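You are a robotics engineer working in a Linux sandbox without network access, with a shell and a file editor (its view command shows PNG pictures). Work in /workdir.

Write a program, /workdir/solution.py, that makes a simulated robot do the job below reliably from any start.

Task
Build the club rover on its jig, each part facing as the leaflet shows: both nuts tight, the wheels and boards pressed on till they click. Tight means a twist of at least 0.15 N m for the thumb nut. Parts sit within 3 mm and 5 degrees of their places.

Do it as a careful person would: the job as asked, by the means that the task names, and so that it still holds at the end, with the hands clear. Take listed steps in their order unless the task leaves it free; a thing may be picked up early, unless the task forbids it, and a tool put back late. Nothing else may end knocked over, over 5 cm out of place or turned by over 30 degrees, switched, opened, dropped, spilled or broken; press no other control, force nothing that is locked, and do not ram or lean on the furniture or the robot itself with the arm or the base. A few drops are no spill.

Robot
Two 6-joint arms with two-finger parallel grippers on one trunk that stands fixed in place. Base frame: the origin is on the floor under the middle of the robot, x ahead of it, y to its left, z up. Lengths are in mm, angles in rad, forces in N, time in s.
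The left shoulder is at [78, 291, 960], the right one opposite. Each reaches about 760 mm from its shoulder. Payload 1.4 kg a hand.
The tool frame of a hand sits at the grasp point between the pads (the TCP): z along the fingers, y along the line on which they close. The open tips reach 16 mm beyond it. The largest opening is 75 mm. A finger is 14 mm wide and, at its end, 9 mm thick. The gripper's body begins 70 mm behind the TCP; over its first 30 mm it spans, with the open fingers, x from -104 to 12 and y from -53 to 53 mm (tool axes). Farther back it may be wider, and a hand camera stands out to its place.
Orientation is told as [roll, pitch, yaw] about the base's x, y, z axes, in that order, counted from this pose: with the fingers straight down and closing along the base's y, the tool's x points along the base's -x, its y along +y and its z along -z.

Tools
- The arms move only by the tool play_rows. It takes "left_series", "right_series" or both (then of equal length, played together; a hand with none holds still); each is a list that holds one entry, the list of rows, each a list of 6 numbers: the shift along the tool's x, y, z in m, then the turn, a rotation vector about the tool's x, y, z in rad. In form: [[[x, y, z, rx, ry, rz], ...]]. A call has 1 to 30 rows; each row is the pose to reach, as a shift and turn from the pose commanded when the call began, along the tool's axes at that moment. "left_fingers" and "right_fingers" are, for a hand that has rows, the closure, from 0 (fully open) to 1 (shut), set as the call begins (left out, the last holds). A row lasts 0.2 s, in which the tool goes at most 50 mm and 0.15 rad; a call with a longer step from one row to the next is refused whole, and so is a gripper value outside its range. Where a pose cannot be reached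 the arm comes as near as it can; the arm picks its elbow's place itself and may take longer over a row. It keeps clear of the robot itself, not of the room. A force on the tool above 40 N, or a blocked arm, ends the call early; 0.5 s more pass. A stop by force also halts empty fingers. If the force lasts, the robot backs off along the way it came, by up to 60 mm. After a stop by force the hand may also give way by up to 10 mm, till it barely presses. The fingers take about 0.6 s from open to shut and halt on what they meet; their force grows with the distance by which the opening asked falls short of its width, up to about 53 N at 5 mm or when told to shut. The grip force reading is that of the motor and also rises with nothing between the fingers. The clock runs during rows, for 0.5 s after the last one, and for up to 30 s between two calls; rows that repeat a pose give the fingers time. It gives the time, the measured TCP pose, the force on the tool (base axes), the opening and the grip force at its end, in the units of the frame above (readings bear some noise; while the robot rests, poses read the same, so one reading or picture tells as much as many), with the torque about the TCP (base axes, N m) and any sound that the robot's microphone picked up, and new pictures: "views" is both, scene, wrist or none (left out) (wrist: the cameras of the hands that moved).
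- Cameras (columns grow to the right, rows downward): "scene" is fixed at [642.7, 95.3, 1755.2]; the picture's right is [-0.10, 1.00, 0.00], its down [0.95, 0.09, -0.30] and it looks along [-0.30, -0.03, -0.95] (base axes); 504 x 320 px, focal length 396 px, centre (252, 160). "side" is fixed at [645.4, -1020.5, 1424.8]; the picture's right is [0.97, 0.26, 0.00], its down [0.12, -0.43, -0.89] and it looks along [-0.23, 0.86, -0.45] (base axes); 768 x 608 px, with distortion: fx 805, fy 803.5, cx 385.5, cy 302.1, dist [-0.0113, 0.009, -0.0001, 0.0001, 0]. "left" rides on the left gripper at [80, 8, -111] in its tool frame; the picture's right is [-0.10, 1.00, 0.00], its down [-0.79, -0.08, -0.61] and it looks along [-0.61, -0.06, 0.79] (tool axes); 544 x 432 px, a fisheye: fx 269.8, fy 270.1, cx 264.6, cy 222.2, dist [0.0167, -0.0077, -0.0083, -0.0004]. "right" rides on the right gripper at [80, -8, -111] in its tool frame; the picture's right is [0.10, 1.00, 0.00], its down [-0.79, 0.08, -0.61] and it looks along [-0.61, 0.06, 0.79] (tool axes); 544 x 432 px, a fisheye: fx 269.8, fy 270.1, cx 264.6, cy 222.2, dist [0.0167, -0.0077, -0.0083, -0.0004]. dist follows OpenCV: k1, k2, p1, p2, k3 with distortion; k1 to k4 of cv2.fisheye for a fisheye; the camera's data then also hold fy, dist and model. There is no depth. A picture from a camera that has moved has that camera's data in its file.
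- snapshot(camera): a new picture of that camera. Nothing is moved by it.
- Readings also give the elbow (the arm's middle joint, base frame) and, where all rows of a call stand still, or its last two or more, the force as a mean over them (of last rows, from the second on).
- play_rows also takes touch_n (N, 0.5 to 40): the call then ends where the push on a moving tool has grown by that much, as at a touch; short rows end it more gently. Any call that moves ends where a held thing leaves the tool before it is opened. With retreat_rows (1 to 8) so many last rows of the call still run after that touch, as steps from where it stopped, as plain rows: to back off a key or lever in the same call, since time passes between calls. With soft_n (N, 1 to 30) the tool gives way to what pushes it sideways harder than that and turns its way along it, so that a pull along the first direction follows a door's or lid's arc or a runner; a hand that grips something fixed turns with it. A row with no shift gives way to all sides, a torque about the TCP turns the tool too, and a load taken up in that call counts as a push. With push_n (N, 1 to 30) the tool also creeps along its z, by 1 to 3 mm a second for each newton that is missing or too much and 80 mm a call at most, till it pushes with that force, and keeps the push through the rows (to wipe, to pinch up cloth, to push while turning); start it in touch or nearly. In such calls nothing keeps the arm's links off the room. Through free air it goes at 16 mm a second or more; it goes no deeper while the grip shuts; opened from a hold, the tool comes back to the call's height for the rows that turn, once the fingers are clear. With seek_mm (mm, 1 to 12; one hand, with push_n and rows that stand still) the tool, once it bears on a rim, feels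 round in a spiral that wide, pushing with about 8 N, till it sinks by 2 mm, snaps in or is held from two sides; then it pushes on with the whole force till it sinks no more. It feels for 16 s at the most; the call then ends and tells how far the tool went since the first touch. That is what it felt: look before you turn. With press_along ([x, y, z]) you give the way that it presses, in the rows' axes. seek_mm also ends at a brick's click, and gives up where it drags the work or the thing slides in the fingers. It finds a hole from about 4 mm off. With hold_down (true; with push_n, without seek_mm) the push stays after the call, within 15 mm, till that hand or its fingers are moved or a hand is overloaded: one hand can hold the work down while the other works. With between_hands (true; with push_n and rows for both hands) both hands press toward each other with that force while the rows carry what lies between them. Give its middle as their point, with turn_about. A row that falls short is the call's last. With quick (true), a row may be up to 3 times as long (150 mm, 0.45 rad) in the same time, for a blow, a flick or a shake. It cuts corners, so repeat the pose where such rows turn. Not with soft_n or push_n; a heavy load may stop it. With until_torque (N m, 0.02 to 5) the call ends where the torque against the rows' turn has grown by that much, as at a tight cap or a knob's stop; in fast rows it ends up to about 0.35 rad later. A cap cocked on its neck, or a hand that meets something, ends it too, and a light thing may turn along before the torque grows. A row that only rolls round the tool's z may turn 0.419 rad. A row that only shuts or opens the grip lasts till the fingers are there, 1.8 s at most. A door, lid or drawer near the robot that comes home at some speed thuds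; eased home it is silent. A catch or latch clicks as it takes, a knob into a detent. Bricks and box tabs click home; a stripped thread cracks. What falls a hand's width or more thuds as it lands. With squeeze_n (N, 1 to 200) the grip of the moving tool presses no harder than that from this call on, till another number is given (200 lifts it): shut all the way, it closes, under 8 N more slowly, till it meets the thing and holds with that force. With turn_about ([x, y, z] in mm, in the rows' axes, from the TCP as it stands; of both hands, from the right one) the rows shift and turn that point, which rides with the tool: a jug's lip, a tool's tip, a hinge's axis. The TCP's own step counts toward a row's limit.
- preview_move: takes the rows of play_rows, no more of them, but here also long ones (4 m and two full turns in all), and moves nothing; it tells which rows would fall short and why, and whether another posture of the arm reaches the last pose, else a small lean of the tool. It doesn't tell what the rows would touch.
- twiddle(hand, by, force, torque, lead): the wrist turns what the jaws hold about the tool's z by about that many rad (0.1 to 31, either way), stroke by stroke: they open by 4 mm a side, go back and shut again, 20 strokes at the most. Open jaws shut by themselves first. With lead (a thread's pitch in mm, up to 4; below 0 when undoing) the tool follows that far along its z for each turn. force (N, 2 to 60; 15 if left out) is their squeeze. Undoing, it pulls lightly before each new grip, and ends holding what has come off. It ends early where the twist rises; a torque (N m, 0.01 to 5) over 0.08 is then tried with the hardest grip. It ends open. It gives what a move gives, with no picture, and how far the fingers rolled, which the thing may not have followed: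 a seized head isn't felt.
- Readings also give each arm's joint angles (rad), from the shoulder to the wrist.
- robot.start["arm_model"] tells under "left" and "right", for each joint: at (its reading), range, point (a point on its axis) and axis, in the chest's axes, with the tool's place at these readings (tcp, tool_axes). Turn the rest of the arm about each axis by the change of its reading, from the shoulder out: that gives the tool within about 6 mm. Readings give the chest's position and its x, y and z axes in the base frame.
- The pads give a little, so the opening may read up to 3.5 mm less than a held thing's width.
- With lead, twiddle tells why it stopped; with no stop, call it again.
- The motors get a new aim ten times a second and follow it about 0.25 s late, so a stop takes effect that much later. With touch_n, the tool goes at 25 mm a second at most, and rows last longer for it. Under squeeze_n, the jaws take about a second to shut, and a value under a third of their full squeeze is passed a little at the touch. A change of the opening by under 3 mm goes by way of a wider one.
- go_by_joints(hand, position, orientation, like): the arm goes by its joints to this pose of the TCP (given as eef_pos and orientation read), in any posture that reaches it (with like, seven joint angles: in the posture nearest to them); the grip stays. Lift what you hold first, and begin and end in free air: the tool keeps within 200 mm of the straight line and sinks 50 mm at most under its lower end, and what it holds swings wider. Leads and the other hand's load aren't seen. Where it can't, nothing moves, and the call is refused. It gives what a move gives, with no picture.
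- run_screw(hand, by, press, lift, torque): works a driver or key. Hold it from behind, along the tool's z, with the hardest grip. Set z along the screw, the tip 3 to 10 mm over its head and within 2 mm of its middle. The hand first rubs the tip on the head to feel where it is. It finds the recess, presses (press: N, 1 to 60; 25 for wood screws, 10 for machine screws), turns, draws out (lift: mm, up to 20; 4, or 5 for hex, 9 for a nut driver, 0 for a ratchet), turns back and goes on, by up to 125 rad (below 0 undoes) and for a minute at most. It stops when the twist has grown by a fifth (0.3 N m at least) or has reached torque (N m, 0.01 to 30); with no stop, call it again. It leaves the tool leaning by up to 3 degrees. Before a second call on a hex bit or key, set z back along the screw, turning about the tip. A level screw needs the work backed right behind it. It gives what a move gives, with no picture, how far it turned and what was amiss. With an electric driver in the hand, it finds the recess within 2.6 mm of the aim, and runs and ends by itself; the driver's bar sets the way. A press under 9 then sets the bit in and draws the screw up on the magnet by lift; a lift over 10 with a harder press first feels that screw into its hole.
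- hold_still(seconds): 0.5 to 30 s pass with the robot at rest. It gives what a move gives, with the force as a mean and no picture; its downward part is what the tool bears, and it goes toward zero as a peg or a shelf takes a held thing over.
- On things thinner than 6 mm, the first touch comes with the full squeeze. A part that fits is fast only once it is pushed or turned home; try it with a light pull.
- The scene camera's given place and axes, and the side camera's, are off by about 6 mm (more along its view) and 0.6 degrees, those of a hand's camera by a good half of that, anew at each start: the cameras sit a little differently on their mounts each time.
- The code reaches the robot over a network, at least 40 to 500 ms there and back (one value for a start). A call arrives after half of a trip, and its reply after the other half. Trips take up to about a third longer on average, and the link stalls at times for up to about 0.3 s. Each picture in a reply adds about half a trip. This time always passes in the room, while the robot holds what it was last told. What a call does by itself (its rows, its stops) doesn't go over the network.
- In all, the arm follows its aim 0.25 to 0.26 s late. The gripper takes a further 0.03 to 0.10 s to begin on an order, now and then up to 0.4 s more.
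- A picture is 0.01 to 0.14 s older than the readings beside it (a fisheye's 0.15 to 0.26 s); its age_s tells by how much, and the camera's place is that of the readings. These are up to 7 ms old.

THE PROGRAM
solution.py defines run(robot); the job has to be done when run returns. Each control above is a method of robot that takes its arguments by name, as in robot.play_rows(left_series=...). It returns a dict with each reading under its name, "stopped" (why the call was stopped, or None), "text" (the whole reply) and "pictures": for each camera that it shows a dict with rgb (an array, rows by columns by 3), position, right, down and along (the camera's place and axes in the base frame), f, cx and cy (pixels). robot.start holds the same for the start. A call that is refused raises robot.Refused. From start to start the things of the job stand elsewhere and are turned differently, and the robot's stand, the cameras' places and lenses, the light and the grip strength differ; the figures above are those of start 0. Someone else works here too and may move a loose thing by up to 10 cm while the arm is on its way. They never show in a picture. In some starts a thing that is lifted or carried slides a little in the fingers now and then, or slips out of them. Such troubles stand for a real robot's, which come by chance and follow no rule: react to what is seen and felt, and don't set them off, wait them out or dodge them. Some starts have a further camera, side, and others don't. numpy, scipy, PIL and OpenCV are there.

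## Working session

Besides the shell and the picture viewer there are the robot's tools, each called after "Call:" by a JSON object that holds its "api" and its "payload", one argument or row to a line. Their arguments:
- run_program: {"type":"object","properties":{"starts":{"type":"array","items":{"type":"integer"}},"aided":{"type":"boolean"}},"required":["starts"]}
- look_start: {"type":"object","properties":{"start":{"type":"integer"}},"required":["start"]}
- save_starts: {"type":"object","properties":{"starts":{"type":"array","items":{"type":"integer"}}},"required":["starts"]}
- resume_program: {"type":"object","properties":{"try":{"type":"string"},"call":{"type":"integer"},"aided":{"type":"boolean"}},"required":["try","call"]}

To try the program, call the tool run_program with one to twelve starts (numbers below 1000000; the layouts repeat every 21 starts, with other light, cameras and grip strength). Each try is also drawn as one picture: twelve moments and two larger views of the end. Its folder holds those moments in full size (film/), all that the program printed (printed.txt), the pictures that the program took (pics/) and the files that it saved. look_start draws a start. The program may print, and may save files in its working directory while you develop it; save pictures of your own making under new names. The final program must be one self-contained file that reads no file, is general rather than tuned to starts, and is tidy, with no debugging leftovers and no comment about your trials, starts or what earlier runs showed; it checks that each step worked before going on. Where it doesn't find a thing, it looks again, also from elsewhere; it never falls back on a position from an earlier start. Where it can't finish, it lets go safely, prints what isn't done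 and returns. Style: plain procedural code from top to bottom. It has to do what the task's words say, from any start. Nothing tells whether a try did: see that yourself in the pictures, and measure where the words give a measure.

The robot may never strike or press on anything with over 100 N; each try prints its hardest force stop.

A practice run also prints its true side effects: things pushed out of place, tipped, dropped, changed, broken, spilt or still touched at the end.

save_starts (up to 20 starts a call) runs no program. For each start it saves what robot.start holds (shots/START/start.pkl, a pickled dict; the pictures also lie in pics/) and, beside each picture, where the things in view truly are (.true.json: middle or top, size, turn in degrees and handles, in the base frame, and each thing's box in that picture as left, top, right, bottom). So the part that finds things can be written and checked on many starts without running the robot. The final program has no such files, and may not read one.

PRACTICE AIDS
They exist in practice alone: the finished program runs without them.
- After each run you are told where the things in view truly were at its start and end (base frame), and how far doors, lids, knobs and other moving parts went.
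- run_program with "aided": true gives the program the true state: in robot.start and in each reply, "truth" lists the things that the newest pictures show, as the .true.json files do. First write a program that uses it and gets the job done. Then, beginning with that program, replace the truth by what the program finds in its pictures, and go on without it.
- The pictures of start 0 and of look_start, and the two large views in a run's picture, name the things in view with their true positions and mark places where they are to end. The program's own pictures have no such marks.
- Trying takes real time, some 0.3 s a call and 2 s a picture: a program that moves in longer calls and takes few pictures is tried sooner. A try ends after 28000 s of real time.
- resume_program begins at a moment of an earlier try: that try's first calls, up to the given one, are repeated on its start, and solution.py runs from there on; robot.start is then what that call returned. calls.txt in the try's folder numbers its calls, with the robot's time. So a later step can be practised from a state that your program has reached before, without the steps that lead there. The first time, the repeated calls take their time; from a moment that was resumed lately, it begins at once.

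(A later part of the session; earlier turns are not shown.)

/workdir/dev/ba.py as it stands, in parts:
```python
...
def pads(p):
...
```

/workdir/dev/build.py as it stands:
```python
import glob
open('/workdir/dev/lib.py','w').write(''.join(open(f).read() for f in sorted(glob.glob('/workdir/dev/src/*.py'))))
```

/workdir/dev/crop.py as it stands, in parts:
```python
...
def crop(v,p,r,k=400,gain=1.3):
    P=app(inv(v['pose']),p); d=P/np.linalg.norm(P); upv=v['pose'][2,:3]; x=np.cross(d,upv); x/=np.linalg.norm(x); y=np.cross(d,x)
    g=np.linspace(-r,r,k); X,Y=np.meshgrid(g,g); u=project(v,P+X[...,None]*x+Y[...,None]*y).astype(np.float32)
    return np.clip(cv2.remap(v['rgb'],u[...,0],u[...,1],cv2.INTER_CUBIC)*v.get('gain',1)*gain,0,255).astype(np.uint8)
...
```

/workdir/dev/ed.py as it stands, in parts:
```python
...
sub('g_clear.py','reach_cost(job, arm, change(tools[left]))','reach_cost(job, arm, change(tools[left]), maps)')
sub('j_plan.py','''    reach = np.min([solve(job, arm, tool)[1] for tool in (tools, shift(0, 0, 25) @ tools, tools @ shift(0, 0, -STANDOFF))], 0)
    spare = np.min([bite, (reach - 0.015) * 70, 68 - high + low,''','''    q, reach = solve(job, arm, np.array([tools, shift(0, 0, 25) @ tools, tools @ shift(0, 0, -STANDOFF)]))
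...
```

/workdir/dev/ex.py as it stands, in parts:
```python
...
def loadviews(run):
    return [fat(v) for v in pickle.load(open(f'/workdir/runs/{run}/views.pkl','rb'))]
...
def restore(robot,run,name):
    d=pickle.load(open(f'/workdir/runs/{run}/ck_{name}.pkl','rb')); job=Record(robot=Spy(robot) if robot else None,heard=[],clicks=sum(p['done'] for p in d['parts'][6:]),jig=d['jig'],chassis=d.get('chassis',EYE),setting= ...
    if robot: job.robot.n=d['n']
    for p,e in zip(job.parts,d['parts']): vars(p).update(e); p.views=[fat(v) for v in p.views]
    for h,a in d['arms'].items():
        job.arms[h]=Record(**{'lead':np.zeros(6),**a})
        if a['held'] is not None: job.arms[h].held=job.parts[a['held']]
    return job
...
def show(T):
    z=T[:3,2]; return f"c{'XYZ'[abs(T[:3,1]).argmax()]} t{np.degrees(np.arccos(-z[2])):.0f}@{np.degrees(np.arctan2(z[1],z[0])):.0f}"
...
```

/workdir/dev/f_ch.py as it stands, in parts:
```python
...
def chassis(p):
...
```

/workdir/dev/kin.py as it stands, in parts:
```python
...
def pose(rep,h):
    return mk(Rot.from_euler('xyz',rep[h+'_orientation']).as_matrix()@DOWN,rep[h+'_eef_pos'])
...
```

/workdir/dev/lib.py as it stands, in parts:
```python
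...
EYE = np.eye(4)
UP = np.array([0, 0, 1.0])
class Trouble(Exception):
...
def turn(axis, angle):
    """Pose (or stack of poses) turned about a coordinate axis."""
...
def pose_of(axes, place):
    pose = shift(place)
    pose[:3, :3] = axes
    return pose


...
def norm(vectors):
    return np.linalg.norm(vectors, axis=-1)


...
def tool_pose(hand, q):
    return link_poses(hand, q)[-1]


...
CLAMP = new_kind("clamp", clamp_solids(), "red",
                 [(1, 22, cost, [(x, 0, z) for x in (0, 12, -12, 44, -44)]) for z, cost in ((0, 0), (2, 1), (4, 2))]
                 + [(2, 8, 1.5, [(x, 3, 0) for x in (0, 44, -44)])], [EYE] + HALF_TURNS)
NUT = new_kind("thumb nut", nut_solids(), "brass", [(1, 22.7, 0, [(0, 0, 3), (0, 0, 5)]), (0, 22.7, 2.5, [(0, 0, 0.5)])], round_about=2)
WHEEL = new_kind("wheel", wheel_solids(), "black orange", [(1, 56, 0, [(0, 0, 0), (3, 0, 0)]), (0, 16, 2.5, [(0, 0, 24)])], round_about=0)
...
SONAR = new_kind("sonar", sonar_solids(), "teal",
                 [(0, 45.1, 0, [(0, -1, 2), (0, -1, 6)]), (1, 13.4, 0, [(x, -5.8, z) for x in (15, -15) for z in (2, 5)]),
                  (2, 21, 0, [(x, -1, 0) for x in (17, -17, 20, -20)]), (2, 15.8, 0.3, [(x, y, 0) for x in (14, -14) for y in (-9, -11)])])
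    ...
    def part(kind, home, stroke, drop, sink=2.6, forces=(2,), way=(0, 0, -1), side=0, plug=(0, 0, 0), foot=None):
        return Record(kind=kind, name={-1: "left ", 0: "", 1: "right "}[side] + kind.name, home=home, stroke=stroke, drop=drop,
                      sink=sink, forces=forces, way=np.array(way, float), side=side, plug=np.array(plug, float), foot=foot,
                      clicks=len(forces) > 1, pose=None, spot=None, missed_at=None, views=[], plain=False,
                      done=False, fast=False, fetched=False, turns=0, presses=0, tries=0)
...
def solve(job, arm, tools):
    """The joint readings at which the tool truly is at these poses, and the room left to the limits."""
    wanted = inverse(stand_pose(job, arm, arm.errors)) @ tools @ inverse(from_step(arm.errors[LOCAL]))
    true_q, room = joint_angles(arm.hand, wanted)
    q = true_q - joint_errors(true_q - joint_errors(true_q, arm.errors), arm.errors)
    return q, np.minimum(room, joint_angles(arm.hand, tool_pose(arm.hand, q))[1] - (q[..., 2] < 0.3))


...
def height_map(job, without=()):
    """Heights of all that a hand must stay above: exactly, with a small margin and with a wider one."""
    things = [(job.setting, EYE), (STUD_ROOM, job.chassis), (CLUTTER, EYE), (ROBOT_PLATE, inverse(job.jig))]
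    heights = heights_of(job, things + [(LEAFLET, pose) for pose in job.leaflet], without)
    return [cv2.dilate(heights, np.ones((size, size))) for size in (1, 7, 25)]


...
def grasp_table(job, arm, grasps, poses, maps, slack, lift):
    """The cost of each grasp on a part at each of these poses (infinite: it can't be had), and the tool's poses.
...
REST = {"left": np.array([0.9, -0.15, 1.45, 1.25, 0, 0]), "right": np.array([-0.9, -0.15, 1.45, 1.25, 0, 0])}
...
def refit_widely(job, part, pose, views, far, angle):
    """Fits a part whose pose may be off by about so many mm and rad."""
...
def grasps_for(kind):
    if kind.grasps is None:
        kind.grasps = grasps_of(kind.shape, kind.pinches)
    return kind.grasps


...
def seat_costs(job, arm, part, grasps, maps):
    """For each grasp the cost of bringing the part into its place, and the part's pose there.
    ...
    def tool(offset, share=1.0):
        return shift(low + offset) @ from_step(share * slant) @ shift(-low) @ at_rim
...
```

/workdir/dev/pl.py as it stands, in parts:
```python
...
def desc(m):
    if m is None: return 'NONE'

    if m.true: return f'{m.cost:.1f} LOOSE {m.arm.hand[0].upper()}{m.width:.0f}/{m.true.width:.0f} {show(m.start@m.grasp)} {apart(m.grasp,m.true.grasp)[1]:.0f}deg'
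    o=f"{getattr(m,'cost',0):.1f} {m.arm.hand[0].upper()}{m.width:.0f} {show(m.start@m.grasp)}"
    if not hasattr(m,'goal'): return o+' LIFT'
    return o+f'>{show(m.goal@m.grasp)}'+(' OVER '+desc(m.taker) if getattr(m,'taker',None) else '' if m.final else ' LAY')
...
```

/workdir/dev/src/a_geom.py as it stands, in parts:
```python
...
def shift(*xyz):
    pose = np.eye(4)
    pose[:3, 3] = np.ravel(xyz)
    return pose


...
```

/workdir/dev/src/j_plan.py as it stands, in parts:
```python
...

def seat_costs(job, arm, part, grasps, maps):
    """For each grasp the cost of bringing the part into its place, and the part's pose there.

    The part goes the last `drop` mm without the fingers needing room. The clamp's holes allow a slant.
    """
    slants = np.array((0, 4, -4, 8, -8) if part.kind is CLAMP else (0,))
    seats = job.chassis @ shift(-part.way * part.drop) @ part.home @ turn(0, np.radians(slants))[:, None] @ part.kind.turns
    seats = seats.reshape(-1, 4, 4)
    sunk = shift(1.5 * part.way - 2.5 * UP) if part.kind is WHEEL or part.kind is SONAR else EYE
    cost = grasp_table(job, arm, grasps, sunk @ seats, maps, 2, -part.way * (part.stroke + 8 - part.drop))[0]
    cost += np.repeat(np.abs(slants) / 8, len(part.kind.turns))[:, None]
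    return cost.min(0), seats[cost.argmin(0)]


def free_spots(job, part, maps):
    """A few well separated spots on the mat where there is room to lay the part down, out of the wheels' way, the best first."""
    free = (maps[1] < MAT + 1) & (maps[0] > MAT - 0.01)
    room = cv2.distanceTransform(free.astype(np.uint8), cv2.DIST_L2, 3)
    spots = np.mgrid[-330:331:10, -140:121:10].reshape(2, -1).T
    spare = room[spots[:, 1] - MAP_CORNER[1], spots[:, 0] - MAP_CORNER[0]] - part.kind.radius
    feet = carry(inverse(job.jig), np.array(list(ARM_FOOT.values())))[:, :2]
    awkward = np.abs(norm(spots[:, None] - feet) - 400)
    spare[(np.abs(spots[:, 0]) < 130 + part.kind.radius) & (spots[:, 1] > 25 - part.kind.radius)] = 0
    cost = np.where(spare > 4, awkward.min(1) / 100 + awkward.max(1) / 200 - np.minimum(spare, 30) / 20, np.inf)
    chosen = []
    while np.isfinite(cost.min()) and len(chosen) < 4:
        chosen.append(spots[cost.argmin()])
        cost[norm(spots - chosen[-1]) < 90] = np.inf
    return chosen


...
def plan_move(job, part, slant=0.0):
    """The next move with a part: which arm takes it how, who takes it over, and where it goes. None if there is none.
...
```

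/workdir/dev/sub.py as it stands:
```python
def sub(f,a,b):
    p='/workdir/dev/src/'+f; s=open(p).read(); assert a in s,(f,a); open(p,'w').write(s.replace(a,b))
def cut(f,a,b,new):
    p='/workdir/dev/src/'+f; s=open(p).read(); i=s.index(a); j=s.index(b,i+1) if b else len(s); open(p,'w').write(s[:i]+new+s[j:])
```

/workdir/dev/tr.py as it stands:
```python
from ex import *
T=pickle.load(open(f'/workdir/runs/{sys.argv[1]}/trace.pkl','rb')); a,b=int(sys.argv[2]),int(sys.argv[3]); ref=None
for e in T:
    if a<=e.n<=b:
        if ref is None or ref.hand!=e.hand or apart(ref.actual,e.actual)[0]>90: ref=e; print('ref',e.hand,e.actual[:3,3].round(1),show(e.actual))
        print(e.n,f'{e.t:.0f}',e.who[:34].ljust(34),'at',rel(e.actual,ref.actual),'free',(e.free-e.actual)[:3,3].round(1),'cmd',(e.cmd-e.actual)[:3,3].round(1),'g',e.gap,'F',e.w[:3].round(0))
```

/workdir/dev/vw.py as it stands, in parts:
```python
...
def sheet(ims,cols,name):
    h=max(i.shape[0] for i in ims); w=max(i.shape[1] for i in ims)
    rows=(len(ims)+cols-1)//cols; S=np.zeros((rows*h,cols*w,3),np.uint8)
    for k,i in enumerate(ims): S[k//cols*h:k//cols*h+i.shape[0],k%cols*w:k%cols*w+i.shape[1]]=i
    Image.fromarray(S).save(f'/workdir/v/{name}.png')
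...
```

```bash
cd /workdir/dev; export OMP_NUM_THREADS=1 OPENBLAS_NUM_THREADS=1; cat > t52.py <<'E'
from ex import *
run=sys.argv[1]; a,b=int(sys.argv[2]),int(sys.argv[3])
V=loadviews(run); job=restore(None,run,'4'); part=job.parts[4]
ims=[]
for v in V:
    P=dict(v.parts); T=P['left thumb nut']
    if a<=v.call<=b and T is not None and norm(v.tool[:3,3]-T[:3,3])<60:
        part.pose=T
        f=refit_widely(job,part,T,[v],4,0.01)
        print(v.call,round(v.score,2),v.sure,'cam',v.pose[:3,3].round(),'nut',T[:3,3].round(1),'single',round(f.score,2),f.count,(f.pose-T)[:3,3].round(1),'in tool',(v.tool[:3,:3].T@(f.pose-T)[:3,3]).round(1))
        ims.append(lab(crop(v,T[:3,3]+(0,0,8),40,380,[(NUT.shape,T),(job.setting,EYE)]),f'{v.call} {v.hand}'))
sheet(ims[:12],4,'a')
E
python3 t52.py 056_start426 157 310; python3 tr.py 056_start426 160 200 | cut -c1-200
```

```text
159 0.46 True cam [-257. -107.  787.] nut [-376.5   11.6  746.5] single 0.69 50 [-1.5  1.  -0.3] in tool [-0.9  0.3  1.6]
186 0.44 True cam [-250.  -98.  784.] nut [-377.1   13.9  746.1] single 0.69 46 [-1.  -1.1 -0.1] in tool [-0.1  1.4  0.1]
200 0.36 True cam [-297. -129.  780.] nut [-383.6   20.6  746.3] single 0.44 60 [-0.1  0.6  0.3] in tool [-0.5 -0.3  0.3]
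211 0.58 True cam [-304. -132.  772.] nut [-384.5   20.2  745.8] single 0.69 24 [ 0.3 -2.   1. ] in tool [ 0.5  0.8 -2.1]
242 0.48 True cam [-258.  -96.  785.] nut [-383.2   17.9  746.5] single 0.64 47 [-1.7  1.2 -0.6] in tool [-0.8  0.2  2. ]
258 0.55 True cam [-309. -133.  777.] nut [-387.4   21.5  747.2] single 0.52 45 [-1.7 -2.8 -0.3] in tool [ 1.8  2.6 -0.9]
285 0.51 True cam [-369. -149.  781.] nut [-388.7   20.   746.4] single 0.66 58 [ 0.1  1.9 -1.1] in tool [-0.2 -0.6  2.1]
ref left [-364.6   -0.9  769.2] cY t53@135
160 362 creep<close_on<pick                at [0. 0. 0. 0. 0. 0.] free [ 0.8 -1.4 -1.2] cmd [-0.7 -3.2 -4.2] g 37.6 F [ 4. -5.  2.]
161 364 creep<hover<close_on               at [-10.3   9.4  -3.5   0.6   1.   -0.5] free [ 3.2 -2.7 -6.1] cmd [ 2.1 -5.2 -9.7] g 37.6 F [ 4. -5.  2.]
162 365 creep<hover<close_on               at [-9.7  8.6 -6.7  0.1  0.4 -0.7] free [ 2.6 -2.  -2.9] cmd [ 3.  -5.7 -9.1] g 37.6 F [-6.  8. -2.]
163 367 creep<hover<close_on               at [-9.3  8.9 -6.5  0.4  0.6 -0.6] free [ 2.3 -2.3 -3.1] cmd [  3.9  -7.  -10.6] g 37.6 F [-11.  14.  -3.]
164 368 creep<hover<close_on               at [-8.4  7.6 -7.2  0.2  0.2 -0.9] free [ 1.4 -0.9 -2.4] cmd [  4.1  -6.7 -11.3] g 37.6 F [-7. 10. -0.]
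165 369 creep<hover<close_on               at [-8.   8.1 -6.4  0.2  0.2 -0.8] free [ 1.  -1.4 -3.2] cmd [  4.3  -7.6 -13.1] g 37.6 F [-12.  14.  -3.]
166 370 creep<hover<close_on               at [-7.   6.  -7.5 -0.5 -0.1 -0.8] free [-0.1  0.7 -2.1] cmd [  3.7  -6.2 -13.4] g 37.6 F [ 7. -9.  2.]
167 372 creep<hover<close_on               at [-7.6  7.1 -8.3 -0.5 -0.1 -0.8] free [ 0.6 -0.4 -1.3] cmd [  4.3  -7.  -13.6] g 37.6 F [ 11. -14.   4.]
168 373 creep<hover<close_on               at [-9.3  9.6 -7.5  0.5  0.4 -0.9] free [ 2.3 -2.9 -2.1] cmd [  6.4  -9.7 -14.9] g 37.6 F [-5.  6.  0.]
169 374 creep<hover<close_on               at [-8.5  8.  -7.8  0.3  0.4 -0.8] free [ 1.4 -1.3 -1.8] cmd [  6.3  -9.1 -14.8] g 37.6 F [-4.  6.  0.]
170 376 creep<hover<close_on               at [-7.7  6.2 -8.4 -0.1  0.1 -0.6] free [ 0.7  0.4 -1.2] cmd [  5.9  -7.5 -14.1] g 37.6 F [  9. -12.   3.]
171 377 creep<hover<close_on               at [-6.8  6.2 -7.6 -0.4 -0.2 -0.8] free [-0.3  0.4 -2. ] cmd [  5.1  -7.1 -15. ] g 37.6 F [ 5. -6.  2.]
172 378 creep<hover<close_on               at [-6.8  6.6 -7.6 -0.4 -0.2 -0.8] free [-0.2  0.1 -1.9] cmd [  4.9  -7.  -15.4] g 37.6 F [ 5. -5.  2.]
173 379 creep<hover<close_on               at [-6.8  6.6 -7.6 -0.4 -0.2 -0.8] free [-0.2  0.1 -1.9] cmd [  4.6  -6.6 -15.7] g 37.6 F [ 4. -5.  2.]
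174 381 creep<hover<close_on               at [-6.4  8.1 -8.8 -0.3  0.1 -0.9] free [-0.6 -1.5 -0.8] cmd [  3.9  -7.9 -14.8] g 37.6 F [-11.  14.  -2.]
175 382 creep<hover<close_on               at [-8.   8.4 -7.8  0.1  0.3 -0.8] free [ 1.  -1.7 -1.8] cmd [  5.1  -8.5 -15.7] g 37.6 F [-5.  5.  0.]
176 383 creep<hover<close_on               at [-8.3  8.  -7.9  0.1  0.3 -0.8] free [ 1.3 -1.3 -1.7] cmd [  5.5  -8.4 -15.4] g 37.6 F [-2.  2.  1.]
177 384 stay<recover<set_back              at [-7.9  5.9 -7.9 -0.4 -0.2 -0.7] free [ 0.6  0.9 -1.8] cmd [  5.2  -6.3 -15.4] g 43.7 F [ 5. -6.  2.]
178 387 creep<draw_back<recover            at [ 4.5 -8.8 -5.6 -1.4 -1.  -0.7] free [-1.3  3.3  9.8] cmd [ 3.2 -4.  -3.6] g 43.7 F [-6.  9. -1.]
179 389 creep<draw_back<recover            at [  6.9 -12.3   3.5  -2.2  -1.7  -0.8] free [-3.7  6.8 15.6] cmd [0.2 1.2 6.6] g 43.7 F [-9. 12. -5.]
ref right [ 17.6  54.1 846.1] cY t33@-179
180 390 stay<recover<set_back              at [0. 0. 0. 0. 0. 0.] free [-0.7 -0.1 -1.2] cmd [-0.5  0.3  2. ] g 50.5 F [ 2. -1. -0.]
ref left [-396.6  -14.7  841.6] cY t56@135
181 392 travel<look_from<view_of           at [0. 0. 0. 0. 0. 0.] free [-3.2  0.  -0.2] cmd [-1.1 -2.2 -2.4] g 43.7 F [ 10. -12.   1.]
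ref left [-285.5   33.3  864.9] cY t55@150
183 396 travel<look_from<view_of           at [0. 0. 0. 0. 0. 0.] free [1.8 1.9 3.1] cmd [0.9 0.8 1.7] g 43.7 F [-8. 17. -1.]
ref left [-349.8  -10.5  780. ] cY t53@136
185 409 travel<travel_to<pick              at [0. 0. 0. 0. 0. 0.] free [-1.8 -2.5  0.5] cmd [-1.7 -1.5  1.3] g 37.5 F [ 2. -3.  2.]
187 412 creep<close_on<pick                at [-15.4  11.5  -6.9   0.7   0.5  -0. ] free [ 1.5 -1.4 -4.5] cmd [ 0.3 -2.2 -3.7] g 37.5 F [ 13. -16.   3.]
188 415 creep<hover<close_on               at [-24.1  19.3 -18.    0.8   0.7  -0.1] free [ 2.2 -1.4 -1.9] cmd [ 1.5 -2.7 -3.1] g 37.5 F [ 11. -14.   4.]
189 416 creep<hover<close_on               at [-22.9  18.3 -18.8   0.3   0.2  -0.4] free [ 1.1 -0.3 -1. ] cmd [ 1.4 -2.3 -3.1] g 37.5 F [-2.  5. -2.]
190 420 stay<close_on<pick                 at [-22.5  19.4 -18.3   0.3   0.2  -0.8] free [ 0.1 -1.3 -1. ] cmd [ 1.  -3.4 -3.6] g 0.1 F [ 3. -3.  1.]
191 421 stay<recover<set_back              at [-22.5  19.5 -18.2   0.3   0.2  -0.8] free [ 0.1 -1.4 -1.1] cmd [ 1.  -3.5 -3.7] g 19.9 F [ 1. -2.  0.]
192 424 creep<draw_back<recover            at [-10.3   6.3  -9.9  -0.2  -0.2  -0.9] free [-0.9  1.9  3.7] cmd [ 0.3 -0.6  1.2] g 19.9 F [-8. 10. -2.]
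193 426 creep<draw_back<recover            at [-9.2  4.1 -3.3 -0.7 -0.6 -0.8] free [-2.   4.2 12.1] cmd [-1.1  2.5 11.2] g 19.9 F [-0.  1. -1.]
ref right [ 17.5  54.1 847. ] cY t33@-179
194 427 stay<recover<set_back              at [0. 0. 0. 0. 0. 0.] free [-0.5 -0.1 -2.2] cmd [-0.4  0.3  1. ] g 56.5 F [ 1. -1. -1.]
ref left [-362.9    8.6  832.7] cX t55@135
195 428 travel<look_from<view_of           at [0. 0. 0. 0. 0. 0.] free [ 0.   0.  -2.4] cmd [0.  0.1 2.2] g 19.9 F [ 2. -2. -0.]
197 432 travel<look_from<view_of           at [-34.3 -42.3  14.   -0.6  -0.6 -14.6] free [-2.   0.8  6.6] cmd [-2.1  0.9  7.9] g 19.9 F [-10.  10.  -0.]
199 444 travel<travel_to<pick              at [  1.9 -22.2 -53.7  -1.9   1.5 -11.8] free [ 1.9  0.9 -0.6] cmd [0.2 2.2 4. ] g 37.9 F [-2.  2. -0.]
```

View /workdir/v/a.png

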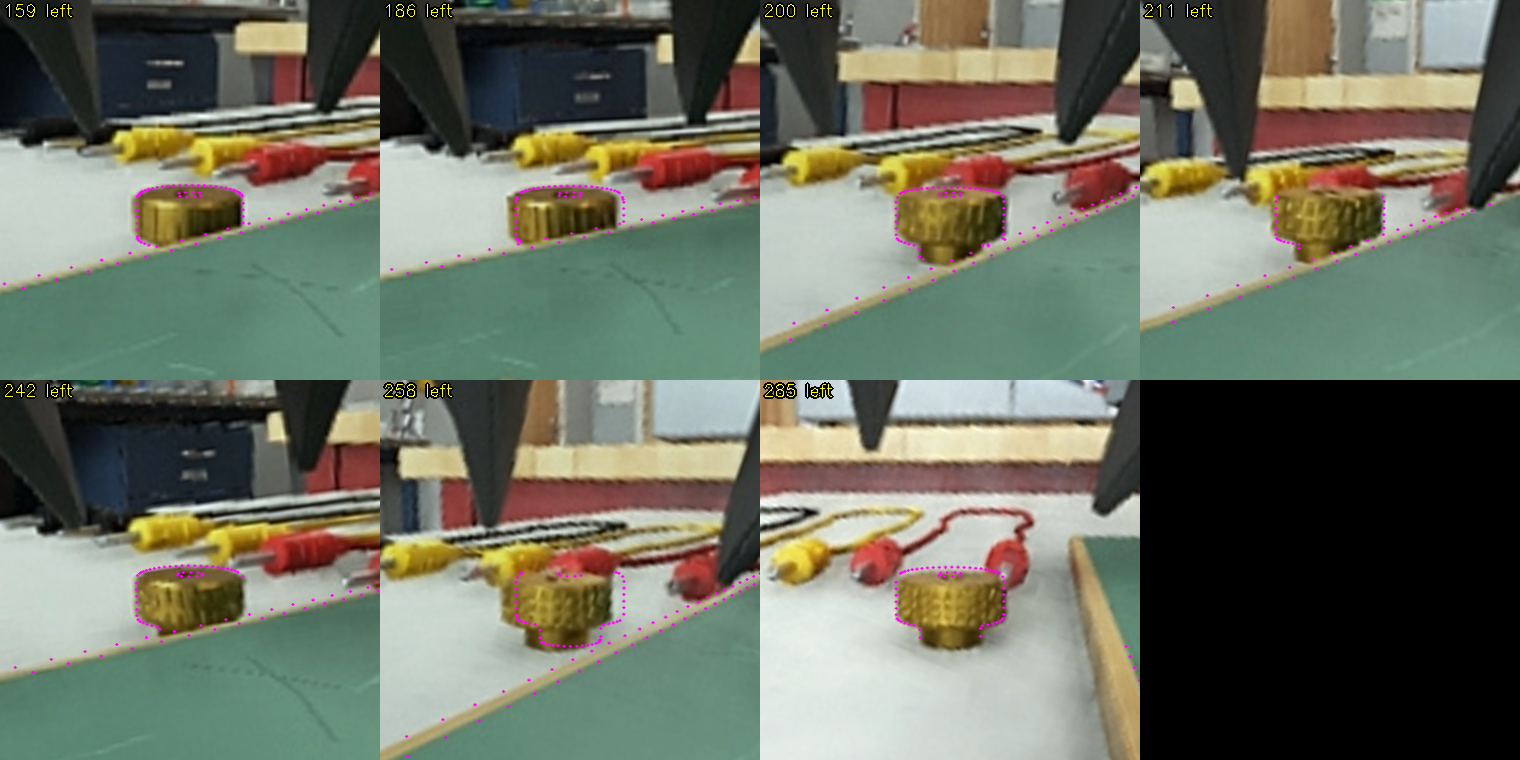

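```bash
cd /workdir/dev; export OMP_NUM_THREADS=1 OPENBLAS_NUM_THREADS=1; sed -n '/^def joint_angles/,/^def /p;/^JOINT_LOW/,+2p' src/a_geom.py; cat > t53.py <<'E'
from pl import *
job=restore(None,'056_start435','10'); part=job.parts[10]
maps=height_map(job,[part]); G=grasps_for(SONAR)
for arm in job.arms.values():
    c,seats=seat_costs(job,arm,part,G,maps)
    idx=np.flatnonzero(np.isfinite(c)); print(arm.hand,len(idx))
    for i in idx[np.argsort(c[idx])][:14]:
        T=seats[i]@G.poses[i]; q,room=solve(job,arm,np.array([T,shift(0,0,14)@T]))
        print('  ',round(c[i],1),G.widths[i],show(T),G.poses[i][:3,3].round(1),q[0].round(2),room.round(2))
print(part.pose.round(2))
E
python3 t53.py; grep -h "sonar" ../runs/04[4-9]*/log.txt ../runs/05*/log.txt | grep -c LIFT;  for f in ../runs/0[45][0-9]_*; do n=${f##*start}; if [ $((n%21)) = 15 -o $((n%21)) = 20 -o $((n%21)) = 0 ]; then echo $f $((n%21)); sed -n '/CKPT 10 /,$p' $f/log.txt 2>/dev/null| grep "^##\|again" | cut -c1-100; fi; done
```

```text
JOINT_LOW = np.array([-2.5, -1.535, 0.035, -1.535, -1.535, -2.059])
JOINT_HIGH = np.array([2.5, 2.059, 3.054, 1.535, 1.535, 2.059])
FINGERS_DOWN = np.diag([-1.0, 1, -1])
def joint_angles(hand, tool):
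    """Joint angles for tool poses, and the room left to the nearest limit (negative: out of reach)."""
    x, z = tool[..., :3, 0], tool[..., :3, 2]
    centre = tool[..., :3, 3] - HAND[0] * x - HAND[2] * z - ARM_FOOT[hand]
    swing = np.arctan2(centre[..., 1], centre[..., 0])
    cos, sin = np.cos(swing), np.sin(swing)
    pitch = np.arctan2(-z[..., 2], z[..., 0] * cos + z[..., 1] * sin)
    lean = np.arcsin(np.clip(z[..., 0] * sin - z[..., 1] * cos, -1, 1))
    out = np.hypot(centre[..., 0], centre[..., 1]) - SHOULDER - WRIST * np.cos(pitch)
    up = centre[..., 2] + WRIST * np.sin(pitch)
    span, fore = np.hypot(out, up), np.hypot(FOREARM[0], FOREARM[2])
    bend = np.arccos(np.clip((span ** 2 - UPPER_ARM ** 2 - fore ** 2) / (2 * UPPER_ARM * fore), -1, 1))
    shoulder = np.arctan2(out, up) - np.arctan2(fore * np.sin(bend), UPPER_ARM + fore * np.cos(bend))
    elbow = bend + np.arctan2(FOREARM[2], FOREARM[0])
    level = np.stack([-np.sin(pitch) * cos, -np.sin(pitch) * sin, -np.cos(pitch)], -1)
    roll = np.arctan2((np.cross(level, x) * z).sum(-1), (level * x).sum(-1))
    q = np.stack([swing, shoulder, elbow, pitch - shoulder - elbow + np.pi / 2, lean, roll], -1)
    room = np.minimum(q - JOINT_LOW, JOINT_HIGH - q).min(-1)
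    return q, np.minimum(room, (UPPER_ARM + fore - span) / 100)


def read_pose(reply, hand):
left 78
   0.7 45.1 cX t5@94 [ 0.  -1.7 10. ] [-0.67  1.13  0.79  1.28 -0.09  1.72] [0.18 0.16]
   0.7 45.1 cX t0@163 [ 0. -1. 10.] [-0.64  1.15  0.73  1.33 -0.01  1.75] [0.15 0.12]
   0.8 45.1 cX t20@91 [ 0.  -3.7  9.5] [-0.59  1.15  0.72  1.27 -0.35 -1.33] [0.14 0.11]
   0.8 45.1 cX t5@94 [ 0.  -1.3 10. ] [-0.67  1.13  0.79  1.28 -0.09  1.72] [0.18 0.16]
   0.8 45.1 cX t0@163 [ 0. -1. 10.] [-0.64  1.15  0.73  1.33 -0.01  1.75] [0.15 0.12]
   0.8 45.1 cX t10@92 [ 0.  -2.4 13.9] [-0.7   1.12  0.82  1.26 -0.18  1.69] [0.2  0.18]
   0.9 45.1 cX t10@92 [ 0.  -3.1 13.8] [-0.7   1.12  0.82  1.26 -0.18  1.69] [0.2  0.18]
   0.9 45.1 cX t50@91 [ 0.  -7.1  7.1] [-0.76  1.13  0.89  1.16 -0.88 -1.5 ] [0.26 0.24]
   0.9 45.1 cX t0@163 [ 0. -1.  6.] [-0.64  1.15  0.75  1.31 -0.01  1.75] [0.16 0.13]
   0.9 45.1 cX t5@94 [ 0.  -1.7 14. ] [-0.67  1.13  0.78  1.3  -0.09  1.72] [0.18 0.15]
   0.9 45.1 cX t5@94 [ 0. -2. 14.] [-0.67  1.13  0.78  1.3  -0.09  1.72] [0.18 0.15]
   0.9 45.1 cX t55@91 [ 0.  -7.6  6.6] [-0.78  1.16  0.88  1.17 -0.97 -1.53] [0.25 0.23]
   0.9 45.1 cX t30@91 [ 0.  -5.  12.9] [-0.65  1.11  0.81  1.21 -0.53 -1.38] [0.2  0.17]
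   1.0 45.1 cX t35@91 [ 0.  -5.6 12.6] [-0.68  1.1   0.84  1.19 -0.62 -1.41] [0.22 0.2 ]
right 60
   0.4 45.1 cX t20@91 [ 0.  -3.7  9.5] [ 0.68  1.    1.    0.73 -0.03 -0.14] [0.37 0.34]
   0.6 45.1 cX t15@92 [ 0.  -3.1  9.7] [ 0.69  1.14  0.73  0.95 -0.02 -0.14] [0.15 0.12]
   0.7 45.1 cX t50@91 [ 0.  -7.1  7.1] [ 0.66  0.68  1.87 -0.33 -0.09 -0.11] [1.18 1.19]
   0.7 45.1 cX t30@91 [ 0.  -5.  12.9] [ 0.68  0.83  1.37  0.37 -0.05 -0.13] [0.8  0.77]
   0.7 45.1 cX t25@91 [ 0.  -6.1 12.9] [ 0.68  0.9   1.21  0.54 -0.04 -0.13] [0.6  0.57]
   0.7 45.1 cX t20@91 [ 0.  -3.7 13.5] [ 0.68  1.    0.99  0.74 -0.03 -0.14] [0.36 0.33]
   0.7 45.1 cX t30@91 [ 0.  -7.  12.4] [ 0.68  0.82  1.38  0.36 -0.05 -0.13] [0.82 0.79]
   0.7 45.1 cX t55@91 [ 0.  -7.6  6.6] [ 0.66  0.67  1.96 -0.51 -0.1  -0.1 ] [1.03 1.07]
   0.7 45.1 cX t35@91 [ 0.  -5.6 12.6] [ 0.67  0.77  1.51  0.19 -0.06 -0.13] [1.01 0.98]
   0.7 45.1 cX t20@91 [ 0.  -5.1 13.3] [ 0.68  0.99  1.01  0.73 -0.03 -0.14] [0.38 0.35]
   0.7 45.1 cX t35@91 [ 0.  -7.9 11.8] [ 0.67  0.76  1.53  0.18 -0.06 -0.13] [1.03 1.01]
   0.7 45.1 cX t45@91 [ 0.  -6.7  7.7] [ 0.67  0.7   1.76 -0.16 -0.08 -0.12] [1.29 1.3 ]
   0.8 45.1 cX t40@91 [ 0.  -6.1 12.1] [ 0.67  0.72  1.64  0.02 -0.07 -0.12] [1.22 1.19]
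   0.8 45.1 cX t25@91 [ 0.  -4.4 13.3] [ 0.68  0.9   1.2   0.55 -0.04 -0.13] [0.58 0.55]
[[  0.22   0.    -0.98 103.56]
 [ -0.98   0.    -0.22  -5.82]
 [  0.     1.     0.   762.28]
 [  0.     0.     0.     1.  ]]
10
../runs/040_start230 20
../runs/041_start210 0
../runs/042_start210 0
../runs/042_start230 20
../runs/045_start231 0
## sonar right 26.0 cY t43@16 LOOSE 4.5 4.8 t 1003.0
## sonar right 21.0 cX t10@90 cX t55@145 6.8 t 1047.9
## over to 13.4 cZ t51@18 cY t10@1
../runs/046_start246 15
## sonar right 21.0 cX t50@103 cX t55@143 6.5 t 1901.3
## over to 13.4 cZ t75@-25 cY t55@1
## sonar right 45.1 cX t31@90 cX t30@91 0.9 t 1992.4
../runs/047_start272 20
## sonar left 45.1 cX t0@162 cX t0@-60 11.7 t 1695.8
## sonar right 21.0 cY t5@31 cY t51@161 8.0 t 1751.5
## over to 13.4 cX t47@31 cY t55@1
## sonar left 45.1 cX t1@18 cX t0@135 0.5 t 1849.2
../runs/056_start420 0
## sonar right 32.0 cY t45@13 LOOSE 4.5 4.7 t 1168.2
## sonar right 21.0 cY t15@169 cZ t53@148 7.8 t 1217.9
## over to 13.4 cX t42@9 cY t10@-180
../runs/056_start435 15
## sonar right 21.0 cX t35@103 LIFT 0.8 t 1793.5
## sonar left 45.1 cY t0@-104 LIFT 0.4 t 1843.7
## sonar left 45.1 cX t0@-120 LIFT 0.5 t 1914.8
## sonar left 45.1 cX t0@-110 LIFT 0.5 t 1975.5
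## sonar right 21.0 cY t10@-179 cX t53@154 7.7 t 2039.7
## over to 13.4 cX t47@13 cY t15@1
a pose is out of the left arm's reach; trying again
## sonar left 45.1 cX t0@-163 LIFT 0.6 t 2142.0
## sonar right 21.0 cY t5@-151 cZ t64@158 8.1 t 2208.9
## over to 13.4 cX t39@27 cY t15@1
a pose is out of the left arm's reach; trying again
```

```bash
cd /workdir/dev; export OMP_NUM_THREADS=1 OPENBLAS_NUM_THREADS=1; cat > t53.py <<'E'
from pl import *
job=restore(None,'056_start435','10'); part=job.parts[10]
maps=height_map(job,[part]); G=grasps_for(SONAR)
seat=job.chassis@part.home
for extra in (2.5,0,-2):
  for arm in job.arms.values():
    c=grasp_table(job,arm,G,(shift(0,0,-1.5-extra)@seat)[None],maps,2,(0,0,14))[0][0]
    idx=np.flatnonzero(np.isfinite(c)&(G.widths<40)); print(extra,arm.hand,len(idx))
    for i in idx[np.argsort(c[idx])][:12]:
        T=seat@G.poses[i]; q,room=solve(job,arm,np.array([T,shift(0,0,14)@T]))
        print('  ',round(c[i],1),G.widths[i],show(T),G.poses[i][:3,3].round(1),q[0].round(2),room.round(2))
E
python3 t53.py; sed -n '/CKPT 10 /,$p' ../runs/056_start420/log.txt | cut -c1-200; sed -n '/CKPT 10 /,$p' ../runs/046_start246/log.txt | cut -c1-200
```

```text
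2.5 left 3
   1.5 13.4 cY t15@1 [-18.1  -5.8  16.6] [-0.56  0.96  1.06  0.93  0.05  0.25] [0.42 0.39]
   1.6 13.4 cY t10@1 [-17.1  -5.8  16.8] [-0.56  1.09  0.81  1.14  0.03  0.25] [0.2  0.17]
   1.6 13.4 cY t15@1 [11.9 -5.8 16.6] [-0.57  1.15  0.71  1.1   0.05  0.24] [0.13 0.1 ]
2.5 right 0
0 left 22
   1.0 13.4 cY t20@1 [10.9 -5.8 16.3] [-0.56  1.    0.99  0.87  0.07  0.24] [0.35 0.32]
   1.1 13.4 cY t25@1 [ 9.9 -5.8 15.9] [-0.56  0.9   1.2   0.68  0.09  0.24] [0.57 0.54]
   1.1 13.4 cY t15@1 [-18.1  -5.8  16.6] [-0.56  0.96  1.06  0.93  0.05  0.25] [0.42 0.39]
   1.1 13.4 cY t30@1 [ 9.  -5.8 15.4] [-0.55  0.83  1.37  0.5   0.11  0.24] [0.79 0.76]
   1.2 13.4 cY t20@1 [-19.1  -5.8  16.3] [-0.55  0.86  1.26  0.75  0.07  0.25] [0.64 0.6 ]
   1.2 13.4 cY t10@1 [-17.1  -5.8  16.8] [-0.56  1.09  0.81  1.14  0.03  0.25] [0.2  0.17]
   1.2 13.4 cY t15@1 [11.9 -5.8 16.6] [-0.57  1.15  0.71  1.1   0.05  0.24] [0.13 0.1 ]
   1.2 13.4 cY t35@1 [ 8.1 -5.8 14.8] [-0.54  0.77  1.52  0.33  0.13  0.23] [1.   0.97]
   1.2 13.4 cY t25@1 [-20.1  -5.8  15.9] [-0.54  0.78  1.42  0.58  0.09  0.25] [0.85 0.82]
   1.3 13.4 cY t40@1 [ 7.3 -5.8 14.2] [-0.53  0.72  1.65  0.16  0.15  0.22] [1.21 1.18]
   1.3 13.4 cY t30@1 [-21.   -5.8  15.4] [-0.53  0.72  1.56  0.41  0.12  0.25] [1.07 1.04]
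   1.4 13.4 cY t45@1 [ 6.5 -5.8 13.5] [-0.53  0.69  1.77 -0.02  0.17  0.22] [1.29 1.3 ]
0 right 0
-2 left 41
   0.8 13.4 cY t25@1 [ 9.9 -5.8 15.9] [-0.56  0.9   1.2   0.68  0.09  0.24] [0.57 0.54]
   0.8 13.4 cY t30@1 [ 9.  -5.8 15.4] [-0.55  0.83  1.37  0.5   0.11  0.24] [0.79 0.76]
   0.9 13.4 cY t20@1 [10.9 -5.8 16.3] [-0.56  1.    0.99  0.87  0.07  0.24] [0.35 0.32]
   0.9 13.4 cY t35@1 [ 8.1 -5.8 14.8] [-0.54  0.77  1.52  0.33  0.13  0.23] [1.   0.97]
   1.0 13.4 cY t40@1 [ 7.3 -5.8 14.2] [-0.53  0.72  1.65  0.16  0.15  0.22] [1.21 1.18]
   1.0 13.4 cY t20@1 [-19.1  -5.8  16.3] [-0.55  0.86  1.26  0.75  0.07  0.25] [0.64 0.6 ]
   1.0 13.4 cY t25@1 [-20.1  -5.8  15.9] [-0.54  0.78  1.42  0.58  0.09  0.25] [0.85 0.82]
   1.0 13.4 cY t20@1 [12.3 -5.8 12.5] [-0.56  1.01  0.99  0.87  0.07  0.24] [0.34 0.32]
   1.1 13.4 cY t15@1 [-18.1  -5.8  16.6] [-0.56  0.96  1.06  0.93  0.05  0.25] [0.42 0.39]
   1.1 13.4 cY t45@1 [ 6.5 -5.8 13.5] [-0.53  0.69  1.77 -0.02  0.17  0.22] [1.29 1.3 ]
   1.1 13.4 cY t20@1 [10.9 -5.8 13.3] [-0.56  1.01  1.    0.86  0.07  0.24] [0.36 0.33]
   1.1 13.4 cY t30@1 [-21.   -5.8  15.4] [-0.53  0.72  1.56  0.41  0.12  0.25] [1.07 1.04]
-2 right 0
CKPT 10 494 t 1168.2
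## sonar right 32.0 cY t45@13 LOOSE 4.5 4.7 t 1168.2
 refit 0.59 [0.8  0.62 2.09] True [ 0.  -0.1 -0.  -0.   0.  -0.3] close [ 0.6 -0.1 -0.6] 6.1 gap 24.4 32.0
 grip 0.51 164 [-2.9  1.4  0.1  3.2 -1.9  8.9]
 grip 0.47 178 [-0.2 -0.6  0.5  1.3  0.6  1. ]
 closely sonar [ 110. -110.  770.] [0.57 2.79 1.51]
## sonar right 21.0 cY t15@169 cZ t53@148 7.8 t 1217.9
 refit 0.55 [1.   0.56 2.17] True [-0.   0.1 -0.1 -0.  -0.  -0. ] close [-0.4 -0.7 -2.4]  gap 19.5 21.0
## over to 13.4 cX t42@9 cY t10@-180
 grip 0.53 206 [ 0.4 -0.   0.8 -0.5 -0.6 -0.1]
 offered 0.6 106 [ 1.5 -0.2 -1.4 -0.4  1.5  0.3]
 offered 0.58 111 [ 0.4 -0.3 -0.8 -0.5  0.5 -0.5]
 close [-0.2 -0.9 -1.1]  gap 11.4 13.4
 grip 0.46 108 [-2.1  0.1  0.3 -0.4 -4.   0.5]
 grip 0.41 95 [ 0.2 -0.4 -2.5 -1.   4.4 -0.4]
 watch 370 0.0 [-0.3  0.8 -0.5] grip 0.43 383 [ 1.1  0.3 -1.5 -0.9  0.9 -0.1]
  hover [-0.7  0.   8.3  0.   0.1  0.2]  [1.7 0.6 5.2]  True
  push 4.0 [3.1 0.8 4. ]  push 7.5 [4.  0.4 3.4]  push 10.5 [4.4 0.1 3. ]  push 13.0 [4.3 1.  2.1]
 grip 0.39 388 [-0.1 -0.2 -0.2 -0.2 -0.4 -0. ]
 lacking -2.2271118
 grip 0.42 387 [-0.1 -0.   0.2  0.  -0.5  0.4]
  hover [-0.5 -0.6  9.9  0.1 -0.1 -0.1]  [ 0.5 -0.1  4.8]  True
  push 4.0 [ 0.8 -0.5  2.1]  push 7.5 [1.9 0.  0. ] >> 569 ['heard: snap']   push 10.5 [ 2.5 -0.6 -2.8] 1
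 END 0.42 [0.2 0.5 1.6] chassis [-0.6  0.3  0.4] [1]
CKPT 11 575 t 1325.9
DONE [('battery ', np.True_), ('left mot', np.True_), ('right mo', np.True_), ('clamp', np.True_), ('left thu', np.True_), ('right th', np.True_), ('left whe', True), ('right wh', True), ('controll', 
CKPT 10 811 t 1884.8
 closely sonar [109.  -4. 757.] [0.54 2.03 1.45]
## sonar right 21.0 cX t50@103 cX t55@143 6.5 t 1901.3
 refit 0.45 [1.   0.41 0.41] True [-0.2  0.   0.   0.   0.  -0.2] close [0.1 0.  1. ] gap 19.5 21.0
## over to 13.4 cZ t75@-25 cY t55@1
 grip 0.53 53 [ 0.   0.7  1.8 -0.4 -0.7  0.3]
 offered 0.43 102 [ 3.  -3.1  0.1 -1.5 -0.  -1.1]
 offered 0.4 80 [-0.1 -0.6 -0.2 -1.7 -1.  -0.2]
 close [-0.4 -0.4  0.3] gap 11.6 13.4
 grip 0.43 69 [ 0.8 -0.5 -2.2 -0.7 13.6 -0.2]
 grip 0.44 70 [-0.5  0.5  1.  -0.4 -1.   0.1]
 watch 220 0.1 [-0.6  0.6 -0.5] grip 0.46 295 [  1.    0.   -4.8   1.  -10.1   1.4]
  hover [-0.1  0.3  7.8 -0.1 -0.2  0.1]  [-0.1  0.2  5.8]  True
  push 4.0 [-0.6  0.4  3. ]  push 7.3 [-1.8  1.6  1.4]
 grip 0.45 288 [-0.7 -1.  -0.1  0.9 -0.   0.9]
 END 0.43 [3.3 0.7 1.4] chassis [-0.4  0.5  0.6] []
## sonar right 45.1 cX t31@90 cX t30@91 0.9 t 1992.4
 refit 0.52 [0.99 0.52 1.52] True [-0.4  0.3 -0.5 -2.5 -0.   0.1] close [-0.2  1.2  0.4] gap 43.6 45.1
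 >> 866 ['heard: snap']   push 4.0 [ 0.9 -1.1 -1.7] snap
 END 0.52 [-0.2  0.2  1.7] chassis [-0.1  0.7  0.2] ['snap']
CKPT 11 871 t 2021.4
DONE [('battery ', np.True_), ('left mot', np.True_), ('right mo', np.True_), ('clamp', np.True_), ('left thu', np.True_), ('right th', np.True_), ('left whe', True), ('right wh', True), ('controll', 
```

```bash
cd /workdir/dev; export OMP_NUM_THREADS=1 OPENBLAS_NUM_THREADS=1; python3 - <<'E'
from sub import *
cut('j_plan.py','def seat_costs','def free_spots','''def seat_costs(job, arm, part, grasps, maps):
    """For each grasp the cost of bringing the part into its place, and the part's pose there.

    The part goes the last `drop` mm without the fingers needing room. The clamp's holes allow a slant.
    It costs more if the arm would lose its reach once the part has swivelled a little between the pads.
    """
    slants = np.array((0, 4, -4, 8, -8) if part.kind is CLAMP else (0,))
    seats = job.chassis @ shift(-part.way * part.drop) @ part.home @ turn(0, np.radians(slants))[:, None] @ part.kind.turns
    seats, lift = seats.reshape(-1, 4, 4), -part.way * (part.stroke + 8 - part.drop)
    sunk = shift(1.5 * part.way - 2.5 * UP) if part.kind is WHEEL or part.kind is SONAR else EYE
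    cost, tools = grasp_table(job, arm, grasps, sunk @ seats, maps, 2, lift)
    if part.kind is SONAR:
        cost = np.minimum(cost, 0.9 + grasp_table(job, arm, grasps, shift(1.5 * part.way) @ seats, maps, 2, lift)[0])
    swivelled = shift(lift) @ tools[np.isfinite(cost)] @ turn(1, np.array([-0.1, 0.1]))[:, None]
    cost[np.isfinite(cost)] += 1.2 * (solve(job, arm, swivelled)[1].min(0) < 0.045)
    cost += np.repeat(np.abs(slants) / 8, len(part.kind.turns))[:, None]
    return cost.min(0), seats[cost.argmin(0)]


''')
E
python3 build.py; cat > t53.py <<'E'
from pl import *
for run in sys.argv[1:]:
  job=restore(None,run,'10'); part=job.parts[10]
  for a in job.arms.values(): a.q=REST[a.hand].copy(); a.aim=tool_pose(a.hand,a.q)
  T=part.pose.copy()
  for pose in [T]+[shift(-120,-96,T[2,3]+(10 if T[2,3]<756 else 0))@turn(2,a)@pose_of(T[:3,:3],(0,0,0)) for a in (0,2,4)]:
    part.pose=pose; t=time.time(); m=plan_move(job,part); print(run,desc(m),m and m.taker and m.taker.grasp[:3,3].round(),round(time.time()-t))
E
(python3 t53.py 056_start435 > a.txt & python3 t53.py 047_start272 056_start420 >b.txt; wait); cat a.txt b.txt
```

```text
056_start435 7.5 R21 cX t45@103>cX t51@147 OVER 0.0 L13 cZ t72@-26>cY t50@1 [-24.  -6.  13.] 8
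056_start435 7.5 R21 cX t45@103>cX t51@147 OVER 0.0 L13 cZ t72@-26>cY t50@1 [-24.  -6.  13.] 7
056_start435 9.2 R21 cY t15@37>cY t70@45 OVER 0.0 L13 cX t51@-57>cY t15@1 [12. -6. 17.] 7
056_start435 9.7 R21 cY t10@152>cY t46@162 OVER 0.0 L13 cX t53@43>cY t50@1 [-24.  -6.  13.] 7
047_start272 12.4 L45 cX t0@90>cY t0@-150 LAY None 12
047_start272 9.0 R21 cY t10@180>cY t69@42 OVER 0.0 L13 cX t45@-65>cY t25@1 [10. -6. 16.] 7
047_start272 7.6 R21 cX t55@115>cX t56@138 OVER 0.0 L13 cZ t70@-36>cY t45@1 [-23.  -6.  13.] 7
047_start272 10.1 R21 cX t10@49>cY t59@156 OVER 0.0 L13 cX t56@53>cY t45@1 [-23.  -6.  13.] 6
056_start420 NONE None 0
056_start420 7.8 R21 cY t10@13>cZ t51@151 OVER 0.0 L13 cX t47@14>cY t5@-180 [16. -6. 17.] 7
056_start420 7.4 R21 cX t15@127>cZ t50@151 OVER 0.0 L13 cX t41@-10>cY t5@-180 [16. -6. 17.] 7
056_start420 12.1 L45 cY t0@17>cX t0@90 LAY None 10
```

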